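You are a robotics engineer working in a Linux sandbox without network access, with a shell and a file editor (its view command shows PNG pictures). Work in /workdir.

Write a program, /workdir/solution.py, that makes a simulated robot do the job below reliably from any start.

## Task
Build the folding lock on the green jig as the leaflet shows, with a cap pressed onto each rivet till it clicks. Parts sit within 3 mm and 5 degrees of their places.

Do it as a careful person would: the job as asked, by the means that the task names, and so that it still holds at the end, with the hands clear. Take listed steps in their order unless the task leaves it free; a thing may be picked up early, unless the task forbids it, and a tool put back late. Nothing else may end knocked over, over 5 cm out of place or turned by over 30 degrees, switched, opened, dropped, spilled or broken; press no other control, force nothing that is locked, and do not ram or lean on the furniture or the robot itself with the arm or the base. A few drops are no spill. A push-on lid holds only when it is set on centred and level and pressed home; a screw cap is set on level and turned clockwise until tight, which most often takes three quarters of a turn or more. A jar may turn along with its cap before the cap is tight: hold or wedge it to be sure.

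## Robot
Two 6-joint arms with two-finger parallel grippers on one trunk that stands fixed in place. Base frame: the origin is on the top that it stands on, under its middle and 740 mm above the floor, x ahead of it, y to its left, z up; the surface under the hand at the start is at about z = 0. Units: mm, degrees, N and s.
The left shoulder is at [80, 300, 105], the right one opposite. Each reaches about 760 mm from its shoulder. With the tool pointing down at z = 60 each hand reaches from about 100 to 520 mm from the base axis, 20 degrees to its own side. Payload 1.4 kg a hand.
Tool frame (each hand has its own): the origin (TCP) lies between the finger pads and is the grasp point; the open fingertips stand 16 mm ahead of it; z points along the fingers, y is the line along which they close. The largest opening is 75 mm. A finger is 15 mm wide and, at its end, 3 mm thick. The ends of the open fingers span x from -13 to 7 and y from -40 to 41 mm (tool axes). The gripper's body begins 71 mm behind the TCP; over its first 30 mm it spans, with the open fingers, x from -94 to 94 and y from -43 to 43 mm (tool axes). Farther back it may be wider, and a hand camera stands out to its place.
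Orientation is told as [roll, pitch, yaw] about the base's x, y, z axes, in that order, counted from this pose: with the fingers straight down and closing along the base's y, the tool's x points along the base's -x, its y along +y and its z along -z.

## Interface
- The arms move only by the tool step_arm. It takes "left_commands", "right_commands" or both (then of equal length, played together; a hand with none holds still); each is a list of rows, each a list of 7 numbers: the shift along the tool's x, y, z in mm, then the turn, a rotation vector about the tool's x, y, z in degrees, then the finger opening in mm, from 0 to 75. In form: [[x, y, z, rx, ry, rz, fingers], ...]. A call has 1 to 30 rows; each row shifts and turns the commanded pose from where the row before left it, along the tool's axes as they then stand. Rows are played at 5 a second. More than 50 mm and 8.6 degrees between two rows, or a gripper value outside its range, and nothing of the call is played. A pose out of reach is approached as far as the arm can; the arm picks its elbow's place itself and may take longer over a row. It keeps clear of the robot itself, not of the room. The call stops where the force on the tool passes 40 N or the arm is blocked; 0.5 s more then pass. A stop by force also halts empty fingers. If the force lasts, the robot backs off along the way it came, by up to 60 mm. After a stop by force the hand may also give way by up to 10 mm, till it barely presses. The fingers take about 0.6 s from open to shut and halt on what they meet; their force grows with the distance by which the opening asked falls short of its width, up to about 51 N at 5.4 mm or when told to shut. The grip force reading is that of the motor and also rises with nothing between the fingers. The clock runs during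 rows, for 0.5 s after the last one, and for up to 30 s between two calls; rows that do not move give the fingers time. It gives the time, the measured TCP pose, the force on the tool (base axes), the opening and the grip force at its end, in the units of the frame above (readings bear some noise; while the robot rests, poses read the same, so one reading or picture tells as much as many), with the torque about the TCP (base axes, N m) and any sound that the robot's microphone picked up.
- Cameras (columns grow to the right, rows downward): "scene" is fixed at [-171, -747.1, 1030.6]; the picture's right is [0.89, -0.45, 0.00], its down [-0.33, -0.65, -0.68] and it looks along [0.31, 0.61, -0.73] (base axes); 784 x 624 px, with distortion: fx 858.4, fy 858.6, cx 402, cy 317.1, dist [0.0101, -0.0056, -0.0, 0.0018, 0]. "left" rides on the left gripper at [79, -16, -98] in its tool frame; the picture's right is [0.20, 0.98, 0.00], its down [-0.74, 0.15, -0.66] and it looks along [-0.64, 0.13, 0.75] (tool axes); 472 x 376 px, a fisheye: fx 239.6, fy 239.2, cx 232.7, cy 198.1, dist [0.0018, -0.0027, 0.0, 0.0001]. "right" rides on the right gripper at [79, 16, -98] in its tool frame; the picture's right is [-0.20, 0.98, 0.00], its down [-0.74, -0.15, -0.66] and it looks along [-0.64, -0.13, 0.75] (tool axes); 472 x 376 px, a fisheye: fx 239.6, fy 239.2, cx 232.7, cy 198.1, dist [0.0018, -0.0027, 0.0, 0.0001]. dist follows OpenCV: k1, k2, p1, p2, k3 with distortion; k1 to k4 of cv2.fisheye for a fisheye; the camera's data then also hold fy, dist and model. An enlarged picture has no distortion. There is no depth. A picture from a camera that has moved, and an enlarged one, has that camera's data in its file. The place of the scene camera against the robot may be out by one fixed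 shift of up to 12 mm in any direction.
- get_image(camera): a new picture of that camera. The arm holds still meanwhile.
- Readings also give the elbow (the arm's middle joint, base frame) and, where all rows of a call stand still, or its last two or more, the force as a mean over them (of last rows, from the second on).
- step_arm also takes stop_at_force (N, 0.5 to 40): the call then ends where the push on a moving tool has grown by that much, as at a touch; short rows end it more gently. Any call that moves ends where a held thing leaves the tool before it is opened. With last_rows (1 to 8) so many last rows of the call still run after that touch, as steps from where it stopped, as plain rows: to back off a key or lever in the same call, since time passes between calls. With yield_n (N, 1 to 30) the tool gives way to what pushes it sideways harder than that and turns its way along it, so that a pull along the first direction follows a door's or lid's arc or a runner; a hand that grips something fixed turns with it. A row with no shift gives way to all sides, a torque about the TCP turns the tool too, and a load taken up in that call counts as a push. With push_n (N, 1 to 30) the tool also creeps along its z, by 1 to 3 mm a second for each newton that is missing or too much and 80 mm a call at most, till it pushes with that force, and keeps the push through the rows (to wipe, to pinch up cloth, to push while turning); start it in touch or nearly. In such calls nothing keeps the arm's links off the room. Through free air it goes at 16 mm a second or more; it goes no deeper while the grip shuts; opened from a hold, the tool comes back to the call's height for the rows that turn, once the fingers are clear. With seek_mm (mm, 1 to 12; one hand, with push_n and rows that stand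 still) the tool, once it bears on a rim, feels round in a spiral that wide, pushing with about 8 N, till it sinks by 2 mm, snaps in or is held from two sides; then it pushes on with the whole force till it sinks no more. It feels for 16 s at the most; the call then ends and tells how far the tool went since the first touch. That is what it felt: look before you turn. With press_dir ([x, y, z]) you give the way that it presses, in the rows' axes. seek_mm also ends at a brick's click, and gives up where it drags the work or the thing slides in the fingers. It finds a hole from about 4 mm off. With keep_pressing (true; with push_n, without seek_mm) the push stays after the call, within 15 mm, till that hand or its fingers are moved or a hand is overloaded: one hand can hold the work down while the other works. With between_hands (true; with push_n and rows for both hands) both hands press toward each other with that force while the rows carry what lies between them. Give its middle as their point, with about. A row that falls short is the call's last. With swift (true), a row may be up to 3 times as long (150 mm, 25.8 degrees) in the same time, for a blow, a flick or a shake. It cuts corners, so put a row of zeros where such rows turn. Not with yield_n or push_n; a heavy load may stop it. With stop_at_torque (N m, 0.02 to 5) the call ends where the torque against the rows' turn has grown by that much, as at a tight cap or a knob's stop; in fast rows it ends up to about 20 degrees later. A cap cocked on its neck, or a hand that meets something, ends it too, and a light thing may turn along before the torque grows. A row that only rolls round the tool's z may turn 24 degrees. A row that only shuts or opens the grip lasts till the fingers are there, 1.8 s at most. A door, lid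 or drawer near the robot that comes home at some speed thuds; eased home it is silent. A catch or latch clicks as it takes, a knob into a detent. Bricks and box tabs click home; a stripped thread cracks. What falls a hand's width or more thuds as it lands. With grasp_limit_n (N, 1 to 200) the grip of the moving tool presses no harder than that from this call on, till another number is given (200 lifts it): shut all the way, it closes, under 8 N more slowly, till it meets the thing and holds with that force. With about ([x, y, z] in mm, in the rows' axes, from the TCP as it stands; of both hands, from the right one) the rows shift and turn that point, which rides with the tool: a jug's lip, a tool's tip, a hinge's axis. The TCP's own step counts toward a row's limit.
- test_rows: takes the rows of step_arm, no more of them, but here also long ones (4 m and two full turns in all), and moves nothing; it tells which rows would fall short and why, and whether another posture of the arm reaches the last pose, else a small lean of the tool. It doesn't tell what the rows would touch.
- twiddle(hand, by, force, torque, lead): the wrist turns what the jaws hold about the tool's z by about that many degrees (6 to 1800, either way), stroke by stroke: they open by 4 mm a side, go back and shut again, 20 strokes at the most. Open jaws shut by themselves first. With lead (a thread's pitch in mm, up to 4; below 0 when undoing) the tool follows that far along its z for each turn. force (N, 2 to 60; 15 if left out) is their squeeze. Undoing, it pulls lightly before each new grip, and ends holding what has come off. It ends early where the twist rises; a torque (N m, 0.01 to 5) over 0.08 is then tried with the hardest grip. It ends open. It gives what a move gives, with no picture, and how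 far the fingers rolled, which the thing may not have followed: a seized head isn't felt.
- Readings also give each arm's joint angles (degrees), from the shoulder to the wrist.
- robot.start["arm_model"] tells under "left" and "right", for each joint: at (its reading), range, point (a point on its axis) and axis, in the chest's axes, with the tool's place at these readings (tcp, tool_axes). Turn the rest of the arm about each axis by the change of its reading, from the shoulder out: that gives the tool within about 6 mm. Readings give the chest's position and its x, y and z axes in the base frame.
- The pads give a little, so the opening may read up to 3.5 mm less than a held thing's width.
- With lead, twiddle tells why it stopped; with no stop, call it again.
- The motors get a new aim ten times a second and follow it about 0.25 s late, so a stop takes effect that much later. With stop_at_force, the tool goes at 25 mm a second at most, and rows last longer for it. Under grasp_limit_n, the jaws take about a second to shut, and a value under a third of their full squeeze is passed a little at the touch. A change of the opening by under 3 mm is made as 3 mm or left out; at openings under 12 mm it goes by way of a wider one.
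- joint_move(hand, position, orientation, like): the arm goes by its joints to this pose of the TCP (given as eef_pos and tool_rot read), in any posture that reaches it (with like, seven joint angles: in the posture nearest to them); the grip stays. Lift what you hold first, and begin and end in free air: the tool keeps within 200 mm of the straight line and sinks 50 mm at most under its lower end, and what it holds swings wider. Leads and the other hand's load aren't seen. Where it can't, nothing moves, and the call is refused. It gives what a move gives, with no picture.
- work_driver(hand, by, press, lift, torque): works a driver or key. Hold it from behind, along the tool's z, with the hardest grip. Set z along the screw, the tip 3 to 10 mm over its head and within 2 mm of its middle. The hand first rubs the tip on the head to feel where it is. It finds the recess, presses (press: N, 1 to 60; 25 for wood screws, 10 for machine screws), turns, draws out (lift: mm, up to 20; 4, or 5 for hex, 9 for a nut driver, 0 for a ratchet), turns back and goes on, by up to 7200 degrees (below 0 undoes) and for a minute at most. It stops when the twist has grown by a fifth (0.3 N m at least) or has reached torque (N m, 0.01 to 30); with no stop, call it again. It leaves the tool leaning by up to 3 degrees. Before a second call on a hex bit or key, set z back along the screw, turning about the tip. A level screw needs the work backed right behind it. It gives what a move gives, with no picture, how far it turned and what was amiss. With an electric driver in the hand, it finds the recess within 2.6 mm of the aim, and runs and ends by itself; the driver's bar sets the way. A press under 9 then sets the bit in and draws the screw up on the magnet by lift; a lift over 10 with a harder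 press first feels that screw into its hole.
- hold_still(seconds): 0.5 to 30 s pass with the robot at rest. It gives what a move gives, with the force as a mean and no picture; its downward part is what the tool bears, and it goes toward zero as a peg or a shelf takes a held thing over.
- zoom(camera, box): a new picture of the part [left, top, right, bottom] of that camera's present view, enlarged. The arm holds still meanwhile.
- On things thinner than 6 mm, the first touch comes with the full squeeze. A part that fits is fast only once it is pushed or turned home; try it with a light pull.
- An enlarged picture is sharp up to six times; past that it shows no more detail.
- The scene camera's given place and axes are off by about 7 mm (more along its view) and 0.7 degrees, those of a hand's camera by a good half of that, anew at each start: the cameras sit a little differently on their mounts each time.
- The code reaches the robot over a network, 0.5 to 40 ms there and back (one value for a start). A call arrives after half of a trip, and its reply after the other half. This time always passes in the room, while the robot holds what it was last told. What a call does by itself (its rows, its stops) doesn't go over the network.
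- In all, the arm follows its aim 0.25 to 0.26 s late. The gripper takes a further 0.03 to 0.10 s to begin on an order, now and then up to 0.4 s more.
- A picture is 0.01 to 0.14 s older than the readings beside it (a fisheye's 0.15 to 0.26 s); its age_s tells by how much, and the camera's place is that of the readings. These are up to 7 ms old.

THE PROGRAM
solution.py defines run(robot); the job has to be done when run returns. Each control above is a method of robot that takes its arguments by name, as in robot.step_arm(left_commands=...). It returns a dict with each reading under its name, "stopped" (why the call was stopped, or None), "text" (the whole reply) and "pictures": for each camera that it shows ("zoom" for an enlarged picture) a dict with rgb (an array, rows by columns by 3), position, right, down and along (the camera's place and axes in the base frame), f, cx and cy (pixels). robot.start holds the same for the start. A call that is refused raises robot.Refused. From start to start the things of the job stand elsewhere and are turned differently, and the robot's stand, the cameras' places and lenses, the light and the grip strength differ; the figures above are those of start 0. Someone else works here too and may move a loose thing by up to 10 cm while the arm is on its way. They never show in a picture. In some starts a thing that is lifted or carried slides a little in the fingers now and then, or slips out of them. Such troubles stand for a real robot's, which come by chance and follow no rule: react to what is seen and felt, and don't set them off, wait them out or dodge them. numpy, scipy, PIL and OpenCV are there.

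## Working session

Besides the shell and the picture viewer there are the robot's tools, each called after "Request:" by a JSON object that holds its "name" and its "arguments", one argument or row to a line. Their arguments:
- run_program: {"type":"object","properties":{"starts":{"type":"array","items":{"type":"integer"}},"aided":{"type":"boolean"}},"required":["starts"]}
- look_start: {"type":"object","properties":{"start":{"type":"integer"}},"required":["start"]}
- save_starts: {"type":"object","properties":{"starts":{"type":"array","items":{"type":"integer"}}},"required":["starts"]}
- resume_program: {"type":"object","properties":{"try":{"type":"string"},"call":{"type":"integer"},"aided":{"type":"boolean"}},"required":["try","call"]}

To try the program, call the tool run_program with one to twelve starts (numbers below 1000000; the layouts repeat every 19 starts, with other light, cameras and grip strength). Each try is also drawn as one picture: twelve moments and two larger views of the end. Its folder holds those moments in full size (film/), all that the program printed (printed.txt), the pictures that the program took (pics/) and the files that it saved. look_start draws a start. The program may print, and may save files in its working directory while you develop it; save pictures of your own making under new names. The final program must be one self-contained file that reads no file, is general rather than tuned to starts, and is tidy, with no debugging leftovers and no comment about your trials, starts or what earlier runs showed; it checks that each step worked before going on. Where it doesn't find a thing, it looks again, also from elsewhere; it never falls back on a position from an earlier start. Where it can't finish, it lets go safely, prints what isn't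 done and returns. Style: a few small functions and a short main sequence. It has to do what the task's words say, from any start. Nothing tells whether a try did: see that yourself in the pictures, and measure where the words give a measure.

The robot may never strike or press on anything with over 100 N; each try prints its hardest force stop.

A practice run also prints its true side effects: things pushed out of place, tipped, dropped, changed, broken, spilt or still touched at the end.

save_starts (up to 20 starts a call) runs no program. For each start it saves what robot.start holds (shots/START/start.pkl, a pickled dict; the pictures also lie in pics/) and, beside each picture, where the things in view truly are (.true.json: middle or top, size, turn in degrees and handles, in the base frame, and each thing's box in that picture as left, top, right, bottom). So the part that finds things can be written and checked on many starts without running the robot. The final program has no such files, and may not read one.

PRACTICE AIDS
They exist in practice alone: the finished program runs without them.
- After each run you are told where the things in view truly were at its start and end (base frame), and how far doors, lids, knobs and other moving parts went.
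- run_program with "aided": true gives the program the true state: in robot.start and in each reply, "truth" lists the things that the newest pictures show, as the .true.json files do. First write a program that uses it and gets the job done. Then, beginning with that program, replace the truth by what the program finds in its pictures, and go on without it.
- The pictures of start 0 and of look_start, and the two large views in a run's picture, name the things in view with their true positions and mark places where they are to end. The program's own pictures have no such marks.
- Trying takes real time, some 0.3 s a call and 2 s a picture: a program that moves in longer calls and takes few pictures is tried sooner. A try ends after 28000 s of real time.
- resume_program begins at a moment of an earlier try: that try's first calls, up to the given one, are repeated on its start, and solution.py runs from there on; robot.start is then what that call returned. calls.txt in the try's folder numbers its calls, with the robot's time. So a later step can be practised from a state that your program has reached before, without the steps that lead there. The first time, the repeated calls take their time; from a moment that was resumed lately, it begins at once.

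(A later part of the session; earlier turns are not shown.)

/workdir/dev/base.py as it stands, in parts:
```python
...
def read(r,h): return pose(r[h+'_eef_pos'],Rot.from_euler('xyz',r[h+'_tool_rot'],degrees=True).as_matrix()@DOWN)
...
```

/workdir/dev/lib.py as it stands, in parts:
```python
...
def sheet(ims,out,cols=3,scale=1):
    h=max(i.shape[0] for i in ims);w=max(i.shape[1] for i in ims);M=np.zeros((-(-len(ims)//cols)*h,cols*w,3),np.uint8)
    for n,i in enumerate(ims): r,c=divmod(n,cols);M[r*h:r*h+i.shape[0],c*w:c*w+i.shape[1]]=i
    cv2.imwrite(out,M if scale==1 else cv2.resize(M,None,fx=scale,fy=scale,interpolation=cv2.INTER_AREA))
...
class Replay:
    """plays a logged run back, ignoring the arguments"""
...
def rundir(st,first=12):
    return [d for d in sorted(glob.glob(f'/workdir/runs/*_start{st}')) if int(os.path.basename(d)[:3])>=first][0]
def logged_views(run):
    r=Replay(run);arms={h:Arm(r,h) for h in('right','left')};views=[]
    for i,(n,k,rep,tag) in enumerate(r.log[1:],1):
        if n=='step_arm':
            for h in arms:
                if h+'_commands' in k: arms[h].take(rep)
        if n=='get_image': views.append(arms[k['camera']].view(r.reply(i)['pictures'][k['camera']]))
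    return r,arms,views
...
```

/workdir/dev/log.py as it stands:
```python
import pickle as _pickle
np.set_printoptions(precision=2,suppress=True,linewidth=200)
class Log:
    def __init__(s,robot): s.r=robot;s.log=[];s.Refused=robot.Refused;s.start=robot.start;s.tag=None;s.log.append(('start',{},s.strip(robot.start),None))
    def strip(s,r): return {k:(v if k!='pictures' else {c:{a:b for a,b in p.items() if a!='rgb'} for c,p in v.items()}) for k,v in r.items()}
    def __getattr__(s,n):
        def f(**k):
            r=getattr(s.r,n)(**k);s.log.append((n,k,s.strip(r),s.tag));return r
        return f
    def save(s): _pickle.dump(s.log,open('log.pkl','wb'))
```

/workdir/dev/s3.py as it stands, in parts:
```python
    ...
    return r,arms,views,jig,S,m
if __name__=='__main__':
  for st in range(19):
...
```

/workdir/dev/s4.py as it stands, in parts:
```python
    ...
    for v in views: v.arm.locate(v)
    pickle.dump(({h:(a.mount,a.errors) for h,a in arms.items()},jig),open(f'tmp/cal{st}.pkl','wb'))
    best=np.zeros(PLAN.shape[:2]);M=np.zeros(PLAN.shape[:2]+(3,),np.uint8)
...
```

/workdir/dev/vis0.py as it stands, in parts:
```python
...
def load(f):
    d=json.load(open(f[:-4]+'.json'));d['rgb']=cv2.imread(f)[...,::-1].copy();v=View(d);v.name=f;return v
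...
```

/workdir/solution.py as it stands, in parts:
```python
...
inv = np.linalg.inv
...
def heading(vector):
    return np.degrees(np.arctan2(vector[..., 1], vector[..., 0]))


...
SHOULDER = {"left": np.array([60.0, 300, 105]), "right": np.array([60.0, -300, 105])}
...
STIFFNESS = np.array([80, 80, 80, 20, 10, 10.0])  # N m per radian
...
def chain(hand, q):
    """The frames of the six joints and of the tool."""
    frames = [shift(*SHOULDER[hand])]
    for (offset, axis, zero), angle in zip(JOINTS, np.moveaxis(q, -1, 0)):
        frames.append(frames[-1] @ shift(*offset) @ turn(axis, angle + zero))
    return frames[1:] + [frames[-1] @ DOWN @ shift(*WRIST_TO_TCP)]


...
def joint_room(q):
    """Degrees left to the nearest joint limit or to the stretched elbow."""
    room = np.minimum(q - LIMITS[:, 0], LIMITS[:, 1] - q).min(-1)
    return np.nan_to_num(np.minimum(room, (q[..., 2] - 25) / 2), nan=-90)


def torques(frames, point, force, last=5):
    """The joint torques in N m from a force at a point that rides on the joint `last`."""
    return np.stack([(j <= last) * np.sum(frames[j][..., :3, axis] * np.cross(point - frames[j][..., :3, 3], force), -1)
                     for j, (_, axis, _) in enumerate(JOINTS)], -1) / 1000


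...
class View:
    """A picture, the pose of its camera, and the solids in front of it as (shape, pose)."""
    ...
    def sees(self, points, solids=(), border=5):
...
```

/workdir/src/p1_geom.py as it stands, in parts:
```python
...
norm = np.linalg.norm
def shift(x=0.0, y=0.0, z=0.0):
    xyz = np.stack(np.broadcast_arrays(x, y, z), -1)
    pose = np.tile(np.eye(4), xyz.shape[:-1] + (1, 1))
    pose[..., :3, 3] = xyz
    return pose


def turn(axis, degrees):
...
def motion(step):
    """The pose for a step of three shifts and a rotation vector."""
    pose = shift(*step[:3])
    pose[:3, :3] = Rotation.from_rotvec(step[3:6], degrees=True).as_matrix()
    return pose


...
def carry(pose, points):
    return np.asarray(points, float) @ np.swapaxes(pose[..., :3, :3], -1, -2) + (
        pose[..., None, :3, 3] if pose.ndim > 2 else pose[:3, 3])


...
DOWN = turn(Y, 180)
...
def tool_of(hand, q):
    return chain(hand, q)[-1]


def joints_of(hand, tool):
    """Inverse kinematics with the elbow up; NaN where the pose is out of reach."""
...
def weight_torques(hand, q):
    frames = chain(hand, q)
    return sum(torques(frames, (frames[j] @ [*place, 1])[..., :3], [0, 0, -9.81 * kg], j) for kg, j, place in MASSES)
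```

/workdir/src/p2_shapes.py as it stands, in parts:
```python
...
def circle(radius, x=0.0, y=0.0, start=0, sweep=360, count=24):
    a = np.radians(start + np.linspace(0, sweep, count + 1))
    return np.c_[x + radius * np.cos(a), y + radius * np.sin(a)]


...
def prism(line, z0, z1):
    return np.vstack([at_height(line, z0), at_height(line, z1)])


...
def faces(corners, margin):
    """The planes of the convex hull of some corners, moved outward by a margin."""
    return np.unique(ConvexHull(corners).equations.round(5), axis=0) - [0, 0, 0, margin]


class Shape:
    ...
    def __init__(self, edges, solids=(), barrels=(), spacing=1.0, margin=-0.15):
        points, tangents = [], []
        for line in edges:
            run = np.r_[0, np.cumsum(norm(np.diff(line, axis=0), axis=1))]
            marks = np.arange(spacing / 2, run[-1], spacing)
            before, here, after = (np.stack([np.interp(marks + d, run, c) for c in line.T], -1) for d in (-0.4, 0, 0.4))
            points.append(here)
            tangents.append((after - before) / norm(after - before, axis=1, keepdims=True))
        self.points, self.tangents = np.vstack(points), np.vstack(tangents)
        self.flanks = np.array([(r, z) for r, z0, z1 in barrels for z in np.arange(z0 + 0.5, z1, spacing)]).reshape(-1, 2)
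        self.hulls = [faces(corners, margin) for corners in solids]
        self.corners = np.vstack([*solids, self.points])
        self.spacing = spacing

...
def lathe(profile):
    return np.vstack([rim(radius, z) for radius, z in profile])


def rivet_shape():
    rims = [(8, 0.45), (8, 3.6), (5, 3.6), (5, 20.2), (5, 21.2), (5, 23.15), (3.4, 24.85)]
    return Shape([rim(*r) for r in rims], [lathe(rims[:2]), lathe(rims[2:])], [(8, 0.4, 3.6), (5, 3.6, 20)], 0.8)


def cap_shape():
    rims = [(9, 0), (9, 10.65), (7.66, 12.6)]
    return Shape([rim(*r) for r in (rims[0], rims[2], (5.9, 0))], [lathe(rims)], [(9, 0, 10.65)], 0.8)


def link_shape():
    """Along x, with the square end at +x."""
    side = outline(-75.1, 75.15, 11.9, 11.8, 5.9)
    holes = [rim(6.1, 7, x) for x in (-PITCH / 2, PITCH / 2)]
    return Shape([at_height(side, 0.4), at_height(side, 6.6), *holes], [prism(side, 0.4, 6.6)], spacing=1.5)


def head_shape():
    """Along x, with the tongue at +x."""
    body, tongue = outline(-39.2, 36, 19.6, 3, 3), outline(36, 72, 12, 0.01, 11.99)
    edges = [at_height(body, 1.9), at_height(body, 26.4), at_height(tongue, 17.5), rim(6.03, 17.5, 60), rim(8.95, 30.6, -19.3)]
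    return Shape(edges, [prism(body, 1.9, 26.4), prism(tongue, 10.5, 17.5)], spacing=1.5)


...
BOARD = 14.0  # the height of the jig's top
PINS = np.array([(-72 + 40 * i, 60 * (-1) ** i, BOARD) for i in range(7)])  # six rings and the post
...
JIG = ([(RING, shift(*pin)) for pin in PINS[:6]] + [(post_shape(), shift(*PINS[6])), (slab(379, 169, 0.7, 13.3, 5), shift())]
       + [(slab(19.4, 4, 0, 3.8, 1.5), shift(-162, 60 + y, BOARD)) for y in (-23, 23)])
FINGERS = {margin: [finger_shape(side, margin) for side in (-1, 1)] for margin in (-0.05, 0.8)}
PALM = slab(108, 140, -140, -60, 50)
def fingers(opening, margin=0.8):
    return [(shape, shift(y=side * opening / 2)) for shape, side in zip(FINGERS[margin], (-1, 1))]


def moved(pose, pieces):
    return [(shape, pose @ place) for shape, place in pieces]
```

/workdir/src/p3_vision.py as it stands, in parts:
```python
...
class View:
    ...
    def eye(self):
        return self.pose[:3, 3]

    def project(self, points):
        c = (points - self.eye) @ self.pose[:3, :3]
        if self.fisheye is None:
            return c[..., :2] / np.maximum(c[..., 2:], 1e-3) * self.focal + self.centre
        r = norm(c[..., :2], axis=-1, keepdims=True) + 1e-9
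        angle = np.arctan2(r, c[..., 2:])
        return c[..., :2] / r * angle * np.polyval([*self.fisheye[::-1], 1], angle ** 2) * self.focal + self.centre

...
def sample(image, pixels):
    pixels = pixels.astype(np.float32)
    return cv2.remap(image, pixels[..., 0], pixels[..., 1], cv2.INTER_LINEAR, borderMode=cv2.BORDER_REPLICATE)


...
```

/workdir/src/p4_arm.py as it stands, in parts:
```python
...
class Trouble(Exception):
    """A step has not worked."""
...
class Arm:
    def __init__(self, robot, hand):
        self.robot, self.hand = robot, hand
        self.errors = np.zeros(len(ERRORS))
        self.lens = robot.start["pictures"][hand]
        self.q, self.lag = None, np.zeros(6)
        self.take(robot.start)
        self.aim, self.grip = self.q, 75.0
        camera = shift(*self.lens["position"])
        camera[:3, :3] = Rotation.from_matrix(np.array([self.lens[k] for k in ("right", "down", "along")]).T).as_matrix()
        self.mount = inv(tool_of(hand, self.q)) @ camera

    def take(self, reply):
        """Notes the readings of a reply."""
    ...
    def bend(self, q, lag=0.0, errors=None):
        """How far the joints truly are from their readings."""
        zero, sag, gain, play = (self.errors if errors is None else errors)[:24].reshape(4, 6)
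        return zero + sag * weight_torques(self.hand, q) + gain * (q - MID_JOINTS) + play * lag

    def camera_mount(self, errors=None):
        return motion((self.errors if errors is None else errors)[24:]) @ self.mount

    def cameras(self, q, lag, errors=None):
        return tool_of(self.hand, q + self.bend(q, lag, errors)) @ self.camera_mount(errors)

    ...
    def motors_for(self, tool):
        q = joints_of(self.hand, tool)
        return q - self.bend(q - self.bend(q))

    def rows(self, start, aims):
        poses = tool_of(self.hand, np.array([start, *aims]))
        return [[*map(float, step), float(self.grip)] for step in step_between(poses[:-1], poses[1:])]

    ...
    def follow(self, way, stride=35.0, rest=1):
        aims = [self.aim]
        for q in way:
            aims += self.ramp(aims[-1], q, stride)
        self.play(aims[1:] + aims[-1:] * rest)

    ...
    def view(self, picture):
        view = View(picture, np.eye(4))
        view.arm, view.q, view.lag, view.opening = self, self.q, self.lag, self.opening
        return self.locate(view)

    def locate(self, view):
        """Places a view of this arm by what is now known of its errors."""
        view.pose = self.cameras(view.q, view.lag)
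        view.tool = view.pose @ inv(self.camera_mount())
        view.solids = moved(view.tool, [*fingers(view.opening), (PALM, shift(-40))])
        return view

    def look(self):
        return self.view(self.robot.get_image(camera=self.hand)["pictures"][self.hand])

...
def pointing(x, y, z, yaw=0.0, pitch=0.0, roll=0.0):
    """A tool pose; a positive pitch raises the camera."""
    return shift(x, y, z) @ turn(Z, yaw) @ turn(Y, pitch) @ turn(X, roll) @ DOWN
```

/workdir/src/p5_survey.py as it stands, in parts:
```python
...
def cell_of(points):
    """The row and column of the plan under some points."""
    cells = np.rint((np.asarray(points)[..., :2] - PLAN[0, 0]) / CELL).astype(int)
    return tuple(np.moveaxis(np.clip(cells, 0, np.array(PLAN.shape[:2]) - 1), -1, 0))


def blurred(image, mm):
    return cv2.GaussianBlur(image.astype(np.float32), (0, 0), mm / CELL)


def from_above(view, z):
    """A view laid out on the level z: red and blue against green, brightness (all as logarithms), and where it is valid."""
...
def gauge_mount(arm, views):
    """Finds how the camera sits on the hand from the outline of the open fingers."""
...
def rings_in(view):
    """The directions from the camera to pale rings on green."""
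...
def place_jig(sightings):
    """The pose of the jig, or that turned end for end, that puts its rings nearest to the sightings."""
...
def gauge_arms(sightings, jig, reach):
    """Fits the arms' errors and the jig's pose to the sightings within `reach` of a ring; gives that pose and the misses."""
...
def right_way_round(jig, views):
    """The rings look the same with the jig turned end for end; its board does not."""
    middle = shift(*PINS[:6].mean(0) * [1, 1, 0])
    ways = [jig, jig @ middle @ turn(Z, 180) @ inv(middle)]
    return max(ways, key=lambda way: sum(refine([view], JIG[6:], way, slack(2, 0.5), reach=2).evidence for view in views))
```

View /workdir/tmp/m.png

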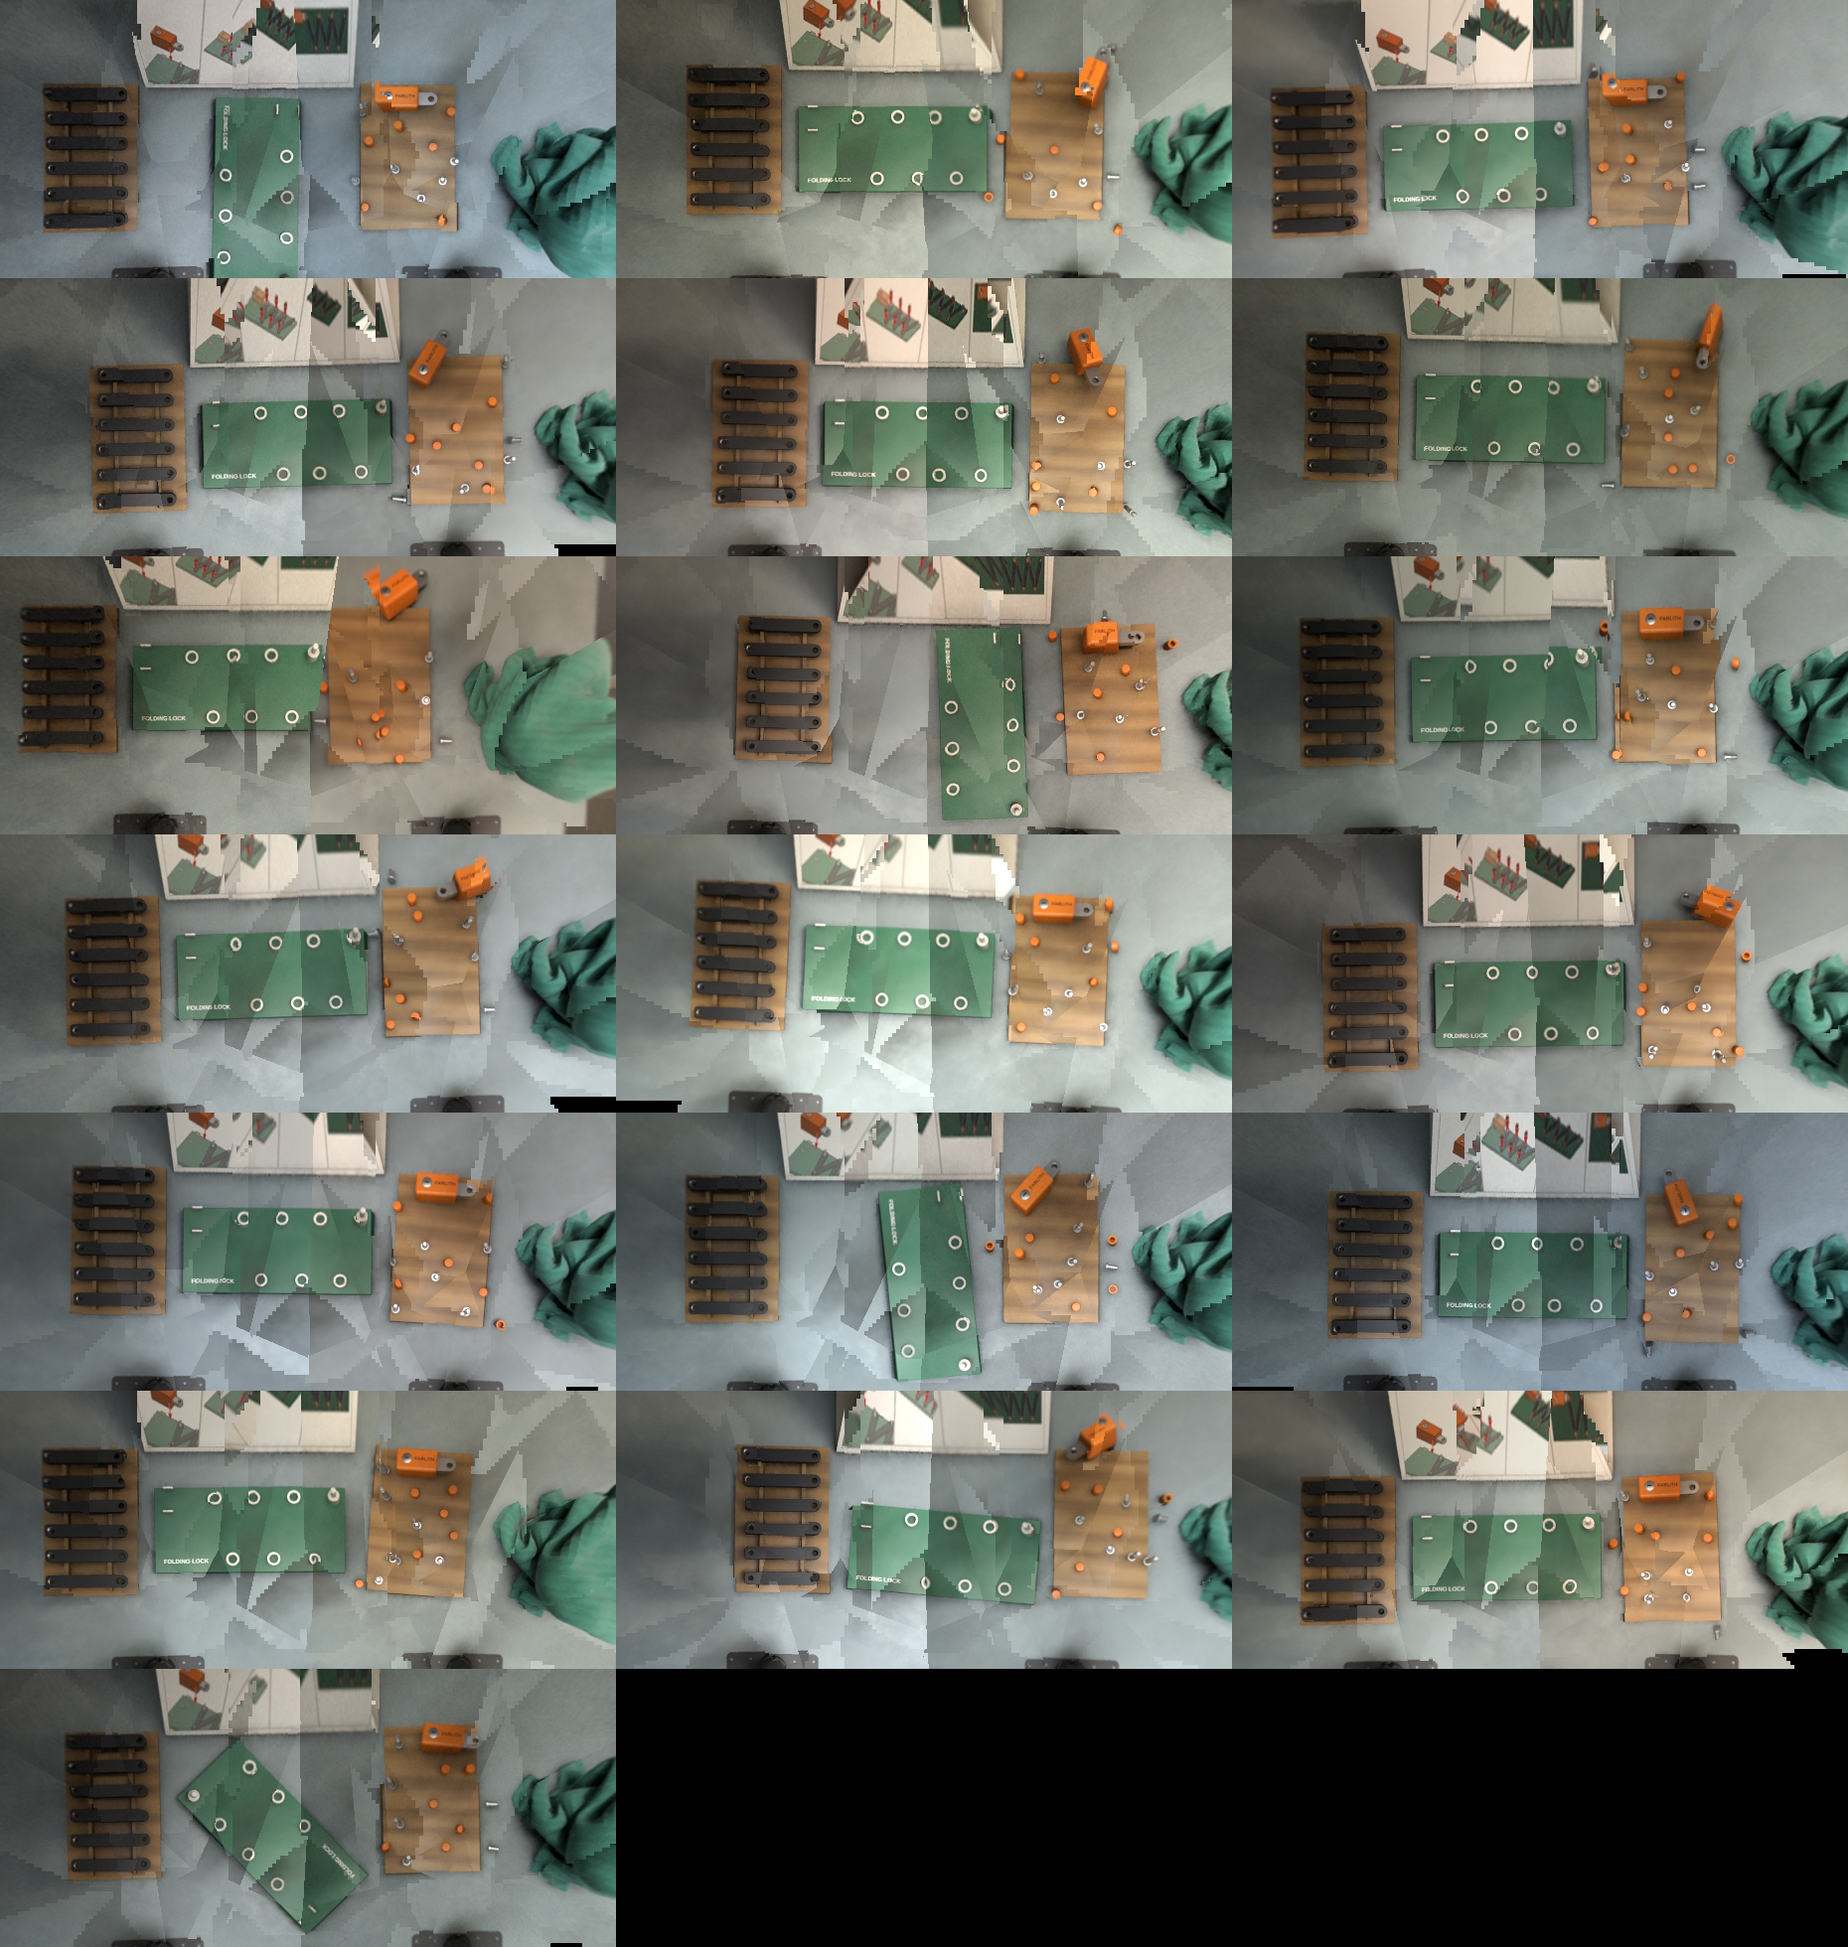

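```bash
cd /workdir && cat > dev/s5.py <<'E'
exec(open('dev/lib.py').read())
rows=[]
def aims_of(run):
    r=Replay(run);arms={h:Arm(r,h) for h in('right','left')};cmd={h:tool_of(h,a.q) for h,a in arms.items()}
    for n,k,rep,tag in r.log[1:]:
        if n!='step_arm': continue
        for h,a in arms.items():
            if h+'_commands' in k:
                q0=a.q;hist=[joints_of(h,cmd[h])]
                for row in k[h+'_commands']: cmd[h]=cmd[h]@motion(row[:6]);hist.append(joints_of(h,cmd[h]))
                a.take(rep);yield h,hist[-1],a.q,np.sign(hist[-1]-hist[0])*(abs(hist[-1]-hist[0])>2)
for st in range(19):
    for h,aim,q,d in aims_of(rundir(st)): rows.append((st,h=='left',*(q-aim),*weight_torques(h,q),*d,*q))
R=np.array(rows);E=R[:,2:8];W=R[:,8:14];D=R[:,14:20]
for j in range(6):
    ok=D[:,j]!=0;A=np.c_[np.ones(len(R)),W[:,j],D[:,j]][ok]
    c=np.linalg.lstsq(A,E[ok,j],rcond=None)[0]
    # per-start offsets
    res=E[ok,j]-A@c;g=(R[ok,0]*2+R[ok,1]).astype(int);mu=np.array([res[g==k].mean() for k in range(38)])
    print(j,'const,weight,dir',c,'sd %.2f'%res.std(),'between %.2f within %.2f'%(mu.std(),(res-mu[g]).std()),'W range',W[:,j].min().round(2),W[:,j].max().round(2), 'raw mean',E[:,j].mean().round(2))
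E
python dev/s5.py; python - <<'E'
import glob,json,cv2
for f in sorted(glob.glob('/workdir/runs/010_start36/pics/*zoom*.png'))[:4]: print(cv2.imread(f).shape,json.load(open(f[:-4]+'.json'))['f'])
E
```

```text
0 const,weight,dir [-0.    0.   -0.11] sd 0.14 between 0.05 within 0.13 W range 0.0 0.0 raw mean -0.0
1 const,weight,dir [ 0.01  0.01 -0.24] sd 0.20 between 0.07 within 0.19 W range 3.86 7.39 raw mean 0.1
2 const,weight,dir [-2.37  0.45 -0.17] sd 0.24 between 0.09 within 0.23 W range 5.12 5.21 raw mean -0.05
3 const,weight,dir [  2.69 -32.18  -0.41] sd 0.15 between 0.08 within 0.13 W range 0.01 0.1 raw mean -0.0
4 const,weight,dir [ 0.01  1.19 -0.12] sd 0.13 between 0.05 within 0.11 W range -0.03 0.03 raw mean 0.01
5 const,weight,dir [ 0.01  0.   -0.17] sd 0.19 between 0.10 within 0.17 W range -0.0 0.0 raw mean 0.01
(472, 472, 3) 744.3
(472, 472, 3) 1567.6
(472, 472, 3) 1464.9
(472, 472, 3) 692.9
```

```bash
cd /workdir && cat > dev/s6.py <<'E'
exec(open('dev/lib.py').read())
def calibrated(st):
    r,arms,views=logged_views(rundir(st));cal,jig=pickle.load(open(f'tmp/cal{st}.pkl','rb'))
    for h,a in arms.items(): a.mount,a.errors=cal[h]
    for v in views: v.arm.locate(v)
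    return arms,views,jig
def spots(view):
    picture,seen=from_above(view,10)
    small=np.clip(picture*[100,100,40]+[128,128,0],0,255).astype(np.uint8)
    d=(small.astype(np.float32)-cv2.medianBlur(small,21))/[100,100,40]*[1.5,1.5,1]
    odd=blurred(norm(d,axis=-1)*seen,4)
    return odd,seen
if __name__=='__main__':
  ims=[]
  for st in(2,9,14):
    arms,views,jig=calibrated(st)
    for v in views[:4]:
        odd,seen=spots(v);ok=(odd==cv2.dilate(odd,np.ones((11,11))))&(odd>0.08)&(norm(PLAN-v.eye[:2],axis=-1)<260)
        im=sample(v.rgb,v.project(np.dstack([PLAN,np.full(odd.shape,10)])))*seen[...,None]
        im=cv2.resize(im[290:30:-1,290:50:-1,::-1].copy(),None,fx=2,fy=2)
        for i,j in np.argwhere(ok):
            cv2.circle(im,(2*(290-j),2*(290-i)),12,(0,255,255) if odd[i,j]>0.13 else (255,0,0));cv2.putText(im,'%d'%(odd[i,j]*100),(2*(290-j)+10,2*(290-i)),0,.4,(255,255,255))
        ims.append(im)
  sheet(ims,'tmp/m.png',4)
E
python dev/s6.py
```

```text
(no output)
```

View /workdir/tmp/m.png

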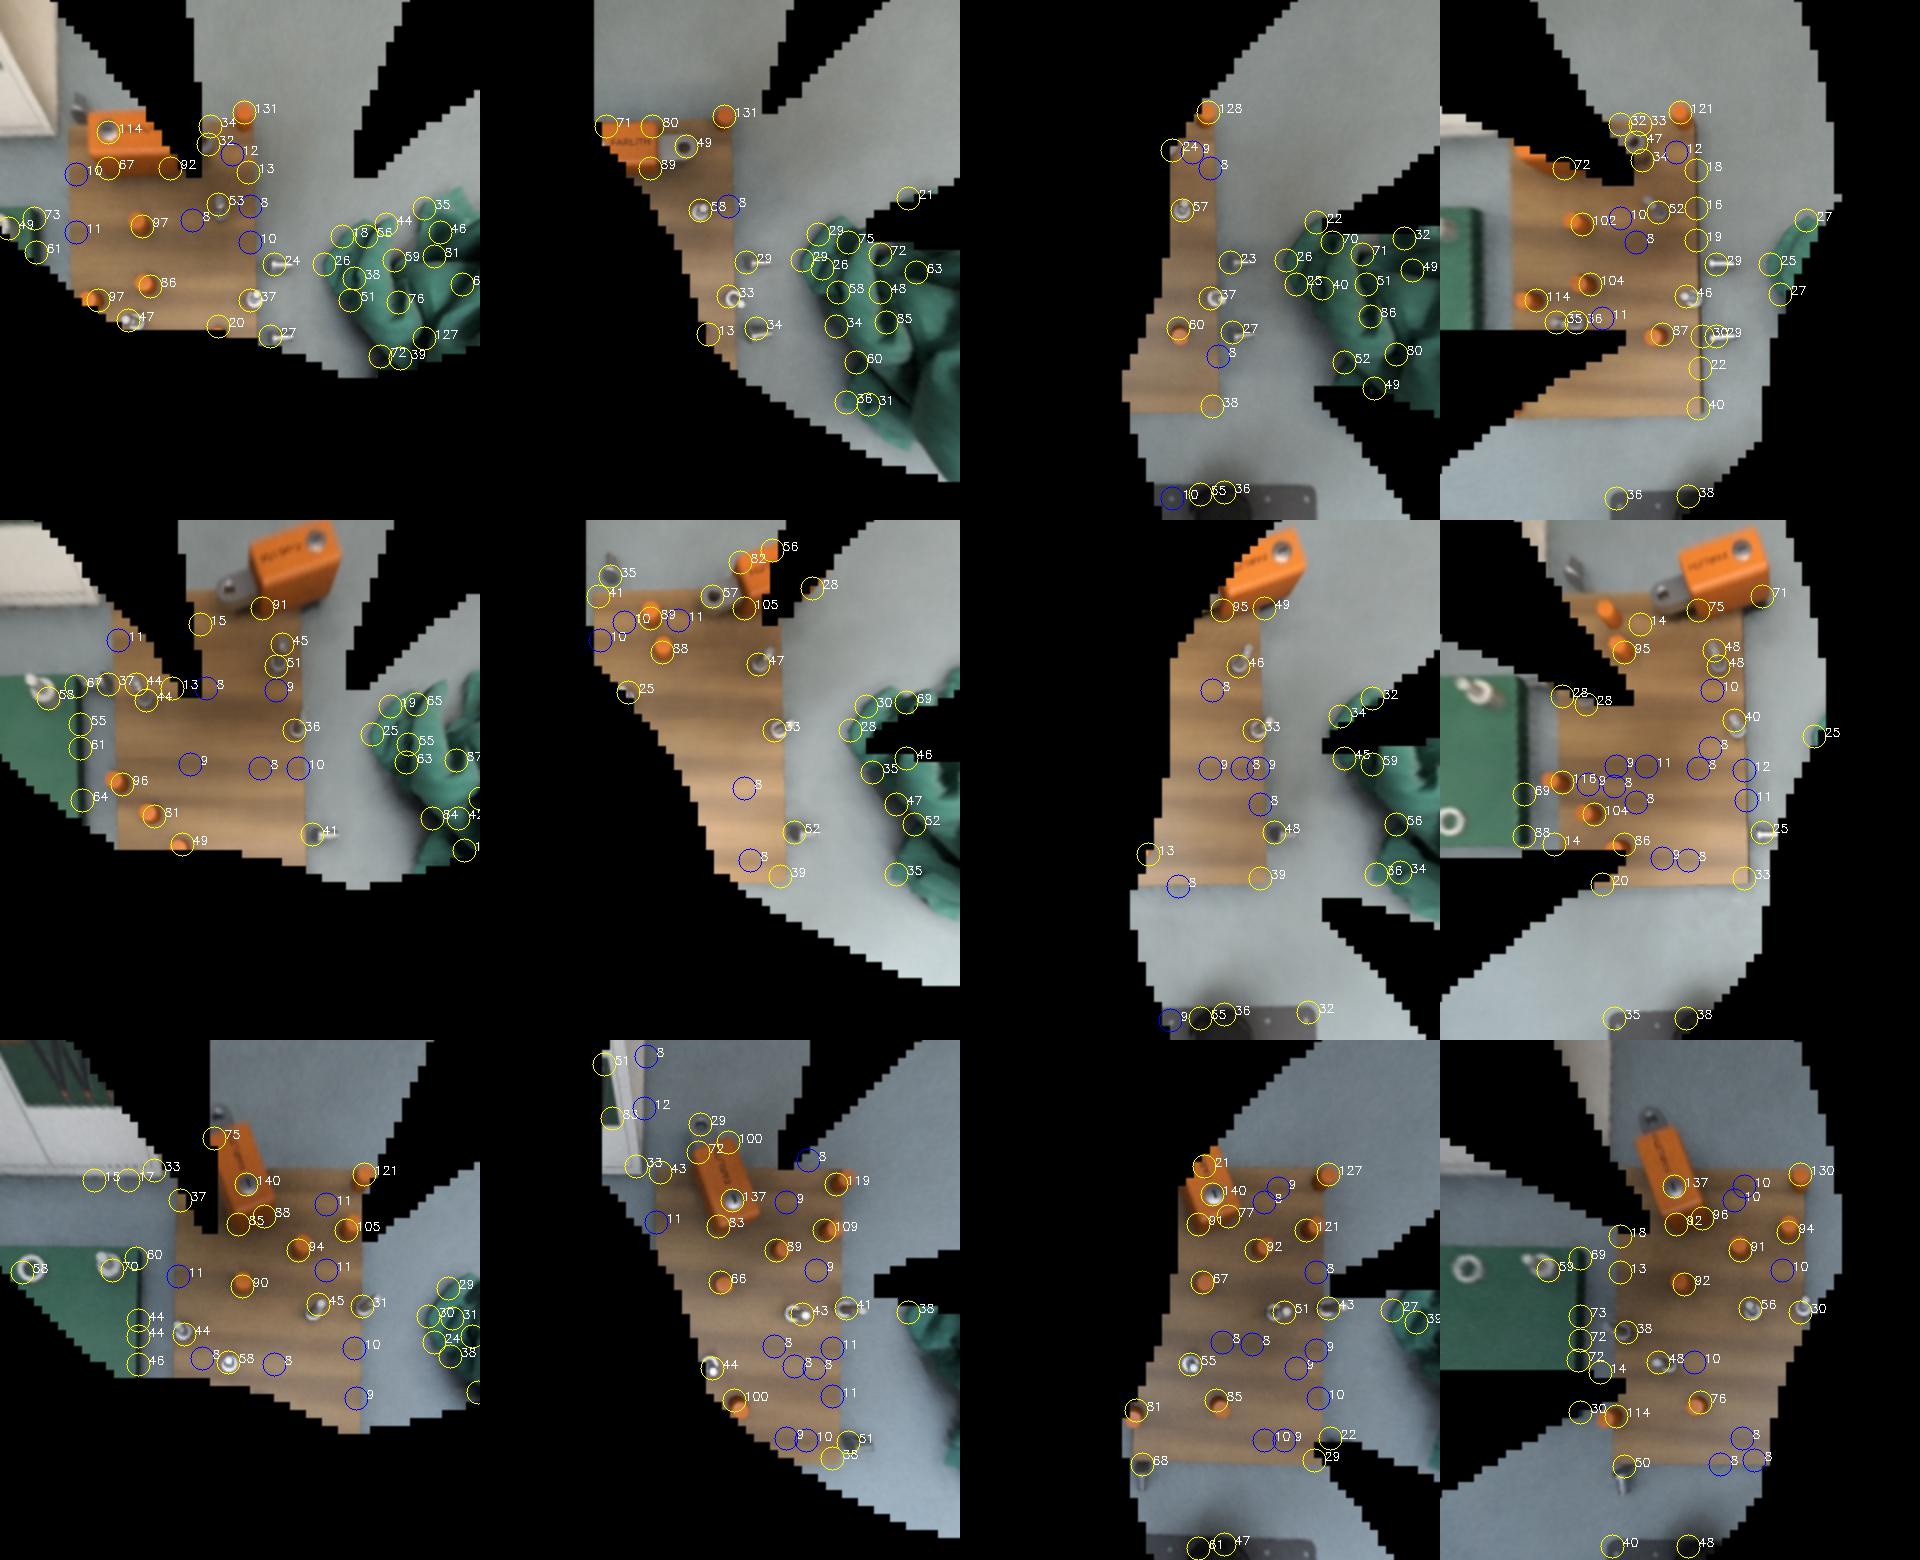

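```bash
cd /workdir && python - <<'E'
s=open('src/p2_shapes.py').read()
s=s.replace("        self.hulls = [faces(corners, margin) for corners in solids]\n","        self.solids, self.hulls = solids, [faces(corners, margin) for corners in solids]\n")
s=s.replace("for margin in (-0.05, 0.8)}","for margin in (-0.05, 0.8, 9)}")
s+='''class Kind:
    """A sort of part: how it may lie, and how it is gripped, always across its y axis."""

    def __init__(self, name, shape, opening, widths, grips, tilts=(0,), weight=0.0):
        self.name, self.shape, self.pieces = name, shape, [(shape, np.eye(4))]
        self.opening, self.widths, self.weight = opening, widths, weight
        self.round = len(shape.flanks) > 0
        self.middle = (shape.corners.min(0) + shape.corners.max(0)) / 2 * [0, 0, 1]
        self.rests = [self.grounded(turn(Y, tilt) @ shift(*-self.middle), 0) for tilt in tilts]
        pad = DOWN @ shift(-1.7, 0, -12)
        self.grasps = np.vstack([shift(z=height) @ turn(Z, flip) @ turn(Y, np.arange(first, last + 1, 6)) @ pad
                                 for height, first, last in grips for flip in ([0] if self.round else [0, 180])])
        rolls = shift(z=grips[0][0]) @ turn(X, np.arange(-10, 11, 5)) @ shift(z=-grips[0][0])
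        self.variants = turn(Z, np.arange(0, 360, 15)) if self.round else rolls

    def grounded(self, poses, level):
        """The poses moved up or down until the part touches that level."""
        lowest = carry(poses, self.shape.corners)[..., 2].min(-1) - max(0, self.shape.corners[:, 2].min())
        return shift(z=level - lowest) @ poses

    def lying(self, rest, yaws):
        """A way to lie, turned about the vertical; one yaw does for a round part on its end."""
        return turn(Z, np.array(yaws[:1] if self.round and abs(rest[2, 2]) > 0.99 else yaws)) @ rest


RIVET = Kind("rivet", rivet_shape(), 22, (6.5, 17), [(14, -102, 48), (2, 72, 252)], (0, 99))
CAP = Kind("cap", cap_shape(), 28, (15, 19), [(7, -180, 174)], (0, 90, 180))
LINK = Kind("link", link_shape(), 35, (21, 25), [(5, -36, 36)])
HEAD = Kind("lock head", head_shape(), 54, (37, 41), [(16, -36, 36)])


@dataclass(eq=False)
class Part:
    kind: Kind
    pose: np.ndarray

    @property
    def piece(self):
        return self.kind.shape, self.pose

    @property
    def corners(self):
        return carry(self.pose, self.kind.shape.corners)

    @property
    def middle(self):
        return carry(self.pose, self.kind.middle)


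'''
open('src/p2_shapes.py','w').write(s)
E
python - <<'E'
exec(open('/workdir/dev/lib.py').read())
# which sign of tilt has the finger's tail on the tip side of a rivet?
for th in(-60,60):
    G=shift(z=14)@turn(Y,th)@DOWN@shift(-1.7,0,-12)
    print(th,'tail',carry(G,[-94,0,-62]),'heel',carry(G,[-3.6,0,16]),'front',carry(G,[7,0,16]))
for k in(RIVET,CAP,LINK,HEAD): print(k.name,k.middle,[r[:3,3] for r in k.rests],len(k.grasps))
E
```

```text
-60 tail [-16.24   0.   133.88] heel [ 6.11  0.   16.59] front [0.81 0.   7.41]
60 tail [111.94   0.   -31.88] heel [-0.81  0.    7.41] front [-6.11  0.   16.59]
rivet [ 0.    0.   12.65] [array([0., 0., 0.]), array([-12.49,   0.  ,   9.01])] 57
cap [0.  0.  6.3] [array([0., 0., 0.]), array([-6.3,  0. ,  9. ]), array([-0. ,  0. , 12.6])] 60
link [0.  0.  3.7] [array([0., 0., 0.])] 26
lock head [ 0.    0.   16.25] [array([0., 0., 0.])] 26
```

```bash
cd /workdir && python - <<'E'
s=open('src/p2_shapes.py').read()
s=s.replace("[lathe(rims[:2]), lathe(rims[2:])], [(8, 0.4, 3.6)","[lathe([(7.6, 0), *rims[:2]]), lathe(rims[2:])], [(8, 0.4, 3.6)")
s=s.replace("[prism(side, 0.4, 6.6)]","[np.vstack([prism(side, 0.4, 6.6), prism(0.95 * side, 0, 7)])]")
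s=s.replace("[prism(body, 1.9, 26.4), prism(tongue, 10.5, 17.5)]","[np.vstack([prism(body, 1.9, 26.4), prism(0.9 * body, 0, 28)]), prism(tongue, 10.5, 17.5)]")
s=s.replace('''        lowest = carry(poses, self.shape.corners)[..., 2].min(-1) - max(0, self.shape.corners[:, 2].min())
        return shift(z=level - lowest) @ poses''','''        return shift(z=level - carry(poses, self.shape.corners)[..., 2].min(-1)) @ poses''')
open('src/p2_shapes.py','w').write(s)
E
cat > src/p6_bench.py <<'E'
# ---------------------------------------------------------------- the bench and moving over it

CLEAR = 52.0  # a height above all parts
EASY_JOINTS = np.array([0, 5, 98, 75, 0, 0])
PARKED = {"left": pointing(270, 400, 145, 20, -4), "right": pointing(290, -340, 145, -10, -4)}


def hand_points(opening):
    """Points on the fingers, from shut to this opening, and on the body of the hand."""
    points = [(x, y, z) for x in np.linspace(-94, 94, 9) for y in (-45, -15, 15, 45) for z in (-71, -120, -190)]
    for z in (16, 13, 9, 4, -2, -10, -20, -33, -47, -62):
        outer = opening / 2 + np.interp(-z, [-16, 11.6, 42, 62], [2.6, 7.3, 19.7, 25])
        for x in np.linspace(-4.5 - 1.15 * (16 - z), 7.5, 3 + (16 - z) // 8):
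            points += [(x, y, z) for y in (-outer, 3 - opening / 2, opening / 2 - 3, outer)]
    return np.array(points)


def covered(points):
    """The cells of the plan under the hull of some points."""
    hull = cv2.convexHull(np.rint((points[:, 1::-1] - PLAN[0, 0, ::-1]) / CELL * 16).astype(np.int32))
    return cv2.fillConvexPoly(np.zeros(PLAN.shape[:2], np.uint8), hull, 1, shift=4) > 0


def stacked(heights, pieces):
    for shape, pose in pieces:
        for corners in shape.solids:
            heights = np.maximum(heights, covered(carry(pose, corners)) * carry(pose, corners)[:, 2].max())
    return heights.astype(np.float32)


def widened(heights, mm):
    size = 2 * round(mm / CELL) + 1
    return cv2.dilate(heights.astype(np.float32), cv2.getStructuringElement(cv2.MORPH_ELLIPSE, (size, size)))


def overlap(heights, poses, points):
    """How deep points that ride on each pose dip into a height map; negative where they are above it."""
    placed = carry(poses.astype(np.float32), points)
    return (heights[cell_of(placed)] - placed[..., 2]).max(-1)


class Bench:
    """The arms, and what is known of the top in front of them."""

    def __init__(self, robot):
        self.robot, self.arms = robot, [Arm(robot, "right"), Arm(robot, "left")]
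        self.random = np.random.default_rng(0)
        self.jig, self.boards = None, []
        self.built, self.loose = [], []  # parts on the jig, in its frame, and parts elsewhere
        self.floor = np.zeros(PLAN.shape[:2])  # the level on which a loose part lies
        self.trunk = 400.0 * (np.min([norm(PLAN - p[:2], axis=-1) for p in (np.zeros(2), *SHOULDER.values())], 0) < 55)
        self.tall = self.trunk

    @property
    def assembly(self):
        return JIG + [part.piece for part in self.built]

    def pieces(self, without=None):
        jig = moved(self.jig, self.assembly) if self.jig is not None else []
        return jig + [part.piece for part in self.loose if part is not without]

    def near(self, point, without=None):
        """The pieces that may hide something at this point."""
        return [(shape, pose) for shape, pose in self.pieces(without)
                if norm(pose[:2, 3] - point[:2]) < 130 and carry(pose, shape.corners)[:, 2].max() > BOARD + 3]

    def heights(self, without=None):
        return stacked(np.maximum(self.floor, self.tall), self.pieces(without))


def travel(bench, arm, tool, load=np.zeros((0, 3))):
    """Takes an arm through free air, with the other one out of the way and as high as it needs to be."""
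    for other in bench.arms:
        if other is not arm and not other.parked:
            other.follow(clear_way(bench, other, PARKED[other.hand]))
            other.parked = True
    arm.parked = False
    arm.follow(clear_way(bench, arm, tool, load), rest=2)


def clear_way(bench, arm, tool, load=np.zeros((0, 3))):
    heights, points = widened(bench.heights(), 10), np.vstack([hand_points(arm.grip), load])
    ends = np.array([arm.aim, arm.motors_for(tool) + arm.droop(tool)])

    def way(share):
        return np.vstack([ends + share * (EASY_JOINTS - ends) * [0, 1, 1, 1, 1, 0], ends[1:]])

    def risk(share):
        tools = tool_of(arm.hand, np.linspace(*way(share)[:2], 40) + arm.errors[:6])
        return np.maximum(0, overlap(heights, tools, points) + 25).mean() + 2 * share

    return way(min((0, 0.15, 0.3, 0.5, 0.75, 1), key=risk))


def vantages(bench, arm, count=6000):
    """Joint angles, drawn at random, at which the hand is well clear of everything."""
    low, high = [120, -260, 85, -180, -32, -22], [520, 260, 150, 180, 32, 22]
    x, y, *rest = bench.random.uniform(low, high, (4 * count, 6)).T
    tools = pointing(x, y * 1.5 + SHOULDER[arm.hand][1] / 2, *rest)
    q = joints_of(arm.hand, tools) - arm.errors[:6]
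    keep = (joint_room(q) > 8) & (norm(tools[:, :2, 3] - SHOULDER[arm.hand][:2], axis=1) > 190) & (abs(q[:, 0]) < 85)
    q, tools = q[keep][:count], tools[keep][:count]
    return q[overlap(np.maximum(widened(bench.heights(), 30), CLEAR), tools, hand_points(75)[::3]) < -25]


def sight(arm, q, points):
    """For each set of joint angles: the distance along the top from the camera to each point, infinite if it is hidden."""
    tools = arm.cameras(q, 0) @ inv(arm.camera_mount())
    lens = View(arm.lens, arm.camera_mount(), [*fingers(75, 9), (PALM, shift(-40))])
    seen = lens.sees(carry(inv(tools), points).reshape(-1, 3), border=30).reshape(len(q), -1)
    return np.where(seen, norm(carry(tools, lens.eye[None])[..., :2] - points[:, :2], axis=-1), np.inf)


def ring_vantages(bench, arm, count=10):
    """Widely differing joint angles from which most rings are in view."""
    q = vantages(bench, arm)
    rings = (sight(arm, q, carry(bench.jig, PINS[:6])) < 270).sum(1)
    q = q[rings >= min(4, np.sort(rings)[-10 * count])]
    chosen = [np.median(q, 0)]
    for _ in range(count):
        chosen.append(q[norm((q[:, None] - chosen) / [20, 20, 30, 30, 25, 60], axis=-1).min(1).argmax()])
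    return sorted(chosen[1:], key=lambda q: q[5])


def look_from(bench, arm, tool):
    arm.grip = 75.0
    travel(bench, arm, tool)
    return arm.look()


def overview(bench):
    """Pictures of the whole top, never twice from quite the same places."""
    places = [(330, 300, 0), (380, 310, 50), (290, 320, 90), (300, 300, -85), (290, 140, 35), (260, 130, -40), (230, 60, -110)]
    views = []
    for arm, side in zip(bench.arms, (-1, 1)):
        for x, y, yaw in places + bench.random.uniform(-1, 1, (len(places), 3)) * [8, 15, 6]:
            views.append(look_from(bench, arm, pointing(x, side * y, 140, side * yaw, -4)))
    return views


def gauge(bench):
    """Finds the jig and learns each arm's errors from views of its rings; gives those views."""
    views = overview(bench)
    for arm in bench.arms:
        gauge_mount(arm, [view for view in views if view.arm is arm])
    sightings = [(view, ray) for view in views for ray in rings_in(view.arm.locate(view))]
    if len(sightings) < 8:
        raise Trouble("the jig was not found")
    jig = place_jig(sightings)
    for reach in (35, 15):
        jig, _ = gauge_arms(sightings, jig, reach)
    bench.jig = right_way_round(jig, views)
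    far_end = carry(bench.jig, JIG[7][0].corners)[:, 0].max()
    unknown = np.maximum(2 * (PLAN[..., 0] - far_end), norm(PLAN - bench.jig[:2, 3], axis=-1) - 300)
    bench.tall = np.maximum(bench.trunk, unknown)
    for arm in bench.arms[::-1]:
        for q in ring_vantages(bench, arm):
            views.append(look_from(bench, arm, tool_of(arm.hand, q + arm.bend(q))))
            sightings += [(views[-1], ray) for ray in rings_in(views[-1])]
    for reach in (35, 15, 7):
        jig, misses = gauge_arms(sightings, jig, reach)
    if np.median(misses) > 0.4:
        raise Trouble("the views of the jig do not agree")
    bench.jig = right_way_round(jig, [view.arm.locate(view) for view in views])
    return views


E
python - <<'E'
s=open('/workdir/src/p4_arm.py').read()
s=s.replace("        self.aim, self.grip = self.q, 75.0\n","        self.aim, self.grip, self.weight, self.parked = self.q, 75.0, 0.0, True\n")
s=s.replace('''    def rows(self, start, aims):''','''    def droop(self, tool, force=None):
        """What the aims of the soft joints need beyond a pose to exert a force there, by default that which bears the load."""
        frames = chain(self.hand, joints_of(self.hand, tool))
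        return np.degrees(torques(frames, carry(tool, [0, 0, 12]), [0, 0, self.weight if force is None else force]) / STIFFNESS)

    def rows(self, start, aims):''')
open('/workdir/src/p4_arm.py','w').write(s)
E
cat > dev/e8.py <<'E'
def run(robot):
    robot=Log(robot)
    try:
        bench=Bench(robot);views=gauge(bench)
        print(bench.jig[:3,3],heading(bench.jig[:3,0]))
        for a in bench.arms: print(a.errors.reshape(5,6))
    finally: robot.save()
E
cat src/p*.py dev/log.py dev/e8.py > solution.py
cat > dev/s7.py <<'E'
exec(open('dev/s6.py').read().split("def spots")[0])
for st in range(19):
    r=Replay(rundir(st));b=Bench(r);arms,views,jig=calibrated(st);b.jig=jig
    far_end = carry(b.jig, JIG[7][0].corners)[:, 0].max()
    b.tall=np.maximum(b.trunk,np.maximum(2 * (PLAN[..., 0] - far_end), norm(PLAN - b.jig[:2, 3], axis=-1) - 300))
    for a in b.arms:
        t=time.time();q=vantages(b,a);n=(sight(a,q,carry(jig,PINS[:6]))<270).sum(1);Q=np.array(ring_vantages(b,a))
        if st in(0,6,7,18): print(st,a.hand,len(q),np.bincount(n),Q.min(0).round(),Q.max(0).round(),'%.1f'%(time.time()-t))
E
python dev/s7.py
```

```text
0 right 1426 [371 271 319 216 160  81   8] [  37.  -14.   44.   47.  -26. -106.] [ 79.  46. 131.  80.  28. 107.] 0.1
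0 left 2274 [722 370 350 408 260 143  21] [ -80.  -39.   81.   34.  -30. -108.] [ 28.  29. 141.  80.  26. 106.] 0.1
6 right 1043 [160 251 278 191 115  43   5] [  32.   -2.   55.   47.  -30. -105.] [ 82.  42. 116.  79.  33. 107.] 0.1
6 left 2515 [654 436 478 443 329 158  17] [ -71.  -31.   57.   41.  -27. -109.] [ 16.  38. 132.  80.  35. 103.] 0.1
7 right 2682 [776 449 464 452 353 179   9] [ -36.  -33.   73.   44.  -30. -109.] [ 75.  30. 138.  80.  32. 104.] 0.1
7 left 1519 [432 255 323 210 191  86  22] [ -80.  -17.   46.   44.  -28. -108.] [-29.  45. 131.  79.  30. 109.] 0.1
18 right 1771 [498 371 305 285 218  82  12] [  22.   -9.   49.   35.  -29. -108.] [ 83.  48. 125.  79.  31. 107.] 0.1
18 left 2458 [544 424 427 446 421 179  17] [ -79.  -38.   60.   46.  -33. -104.] [ 12.  35. 142.  79.  31. 109.] 0.1
```

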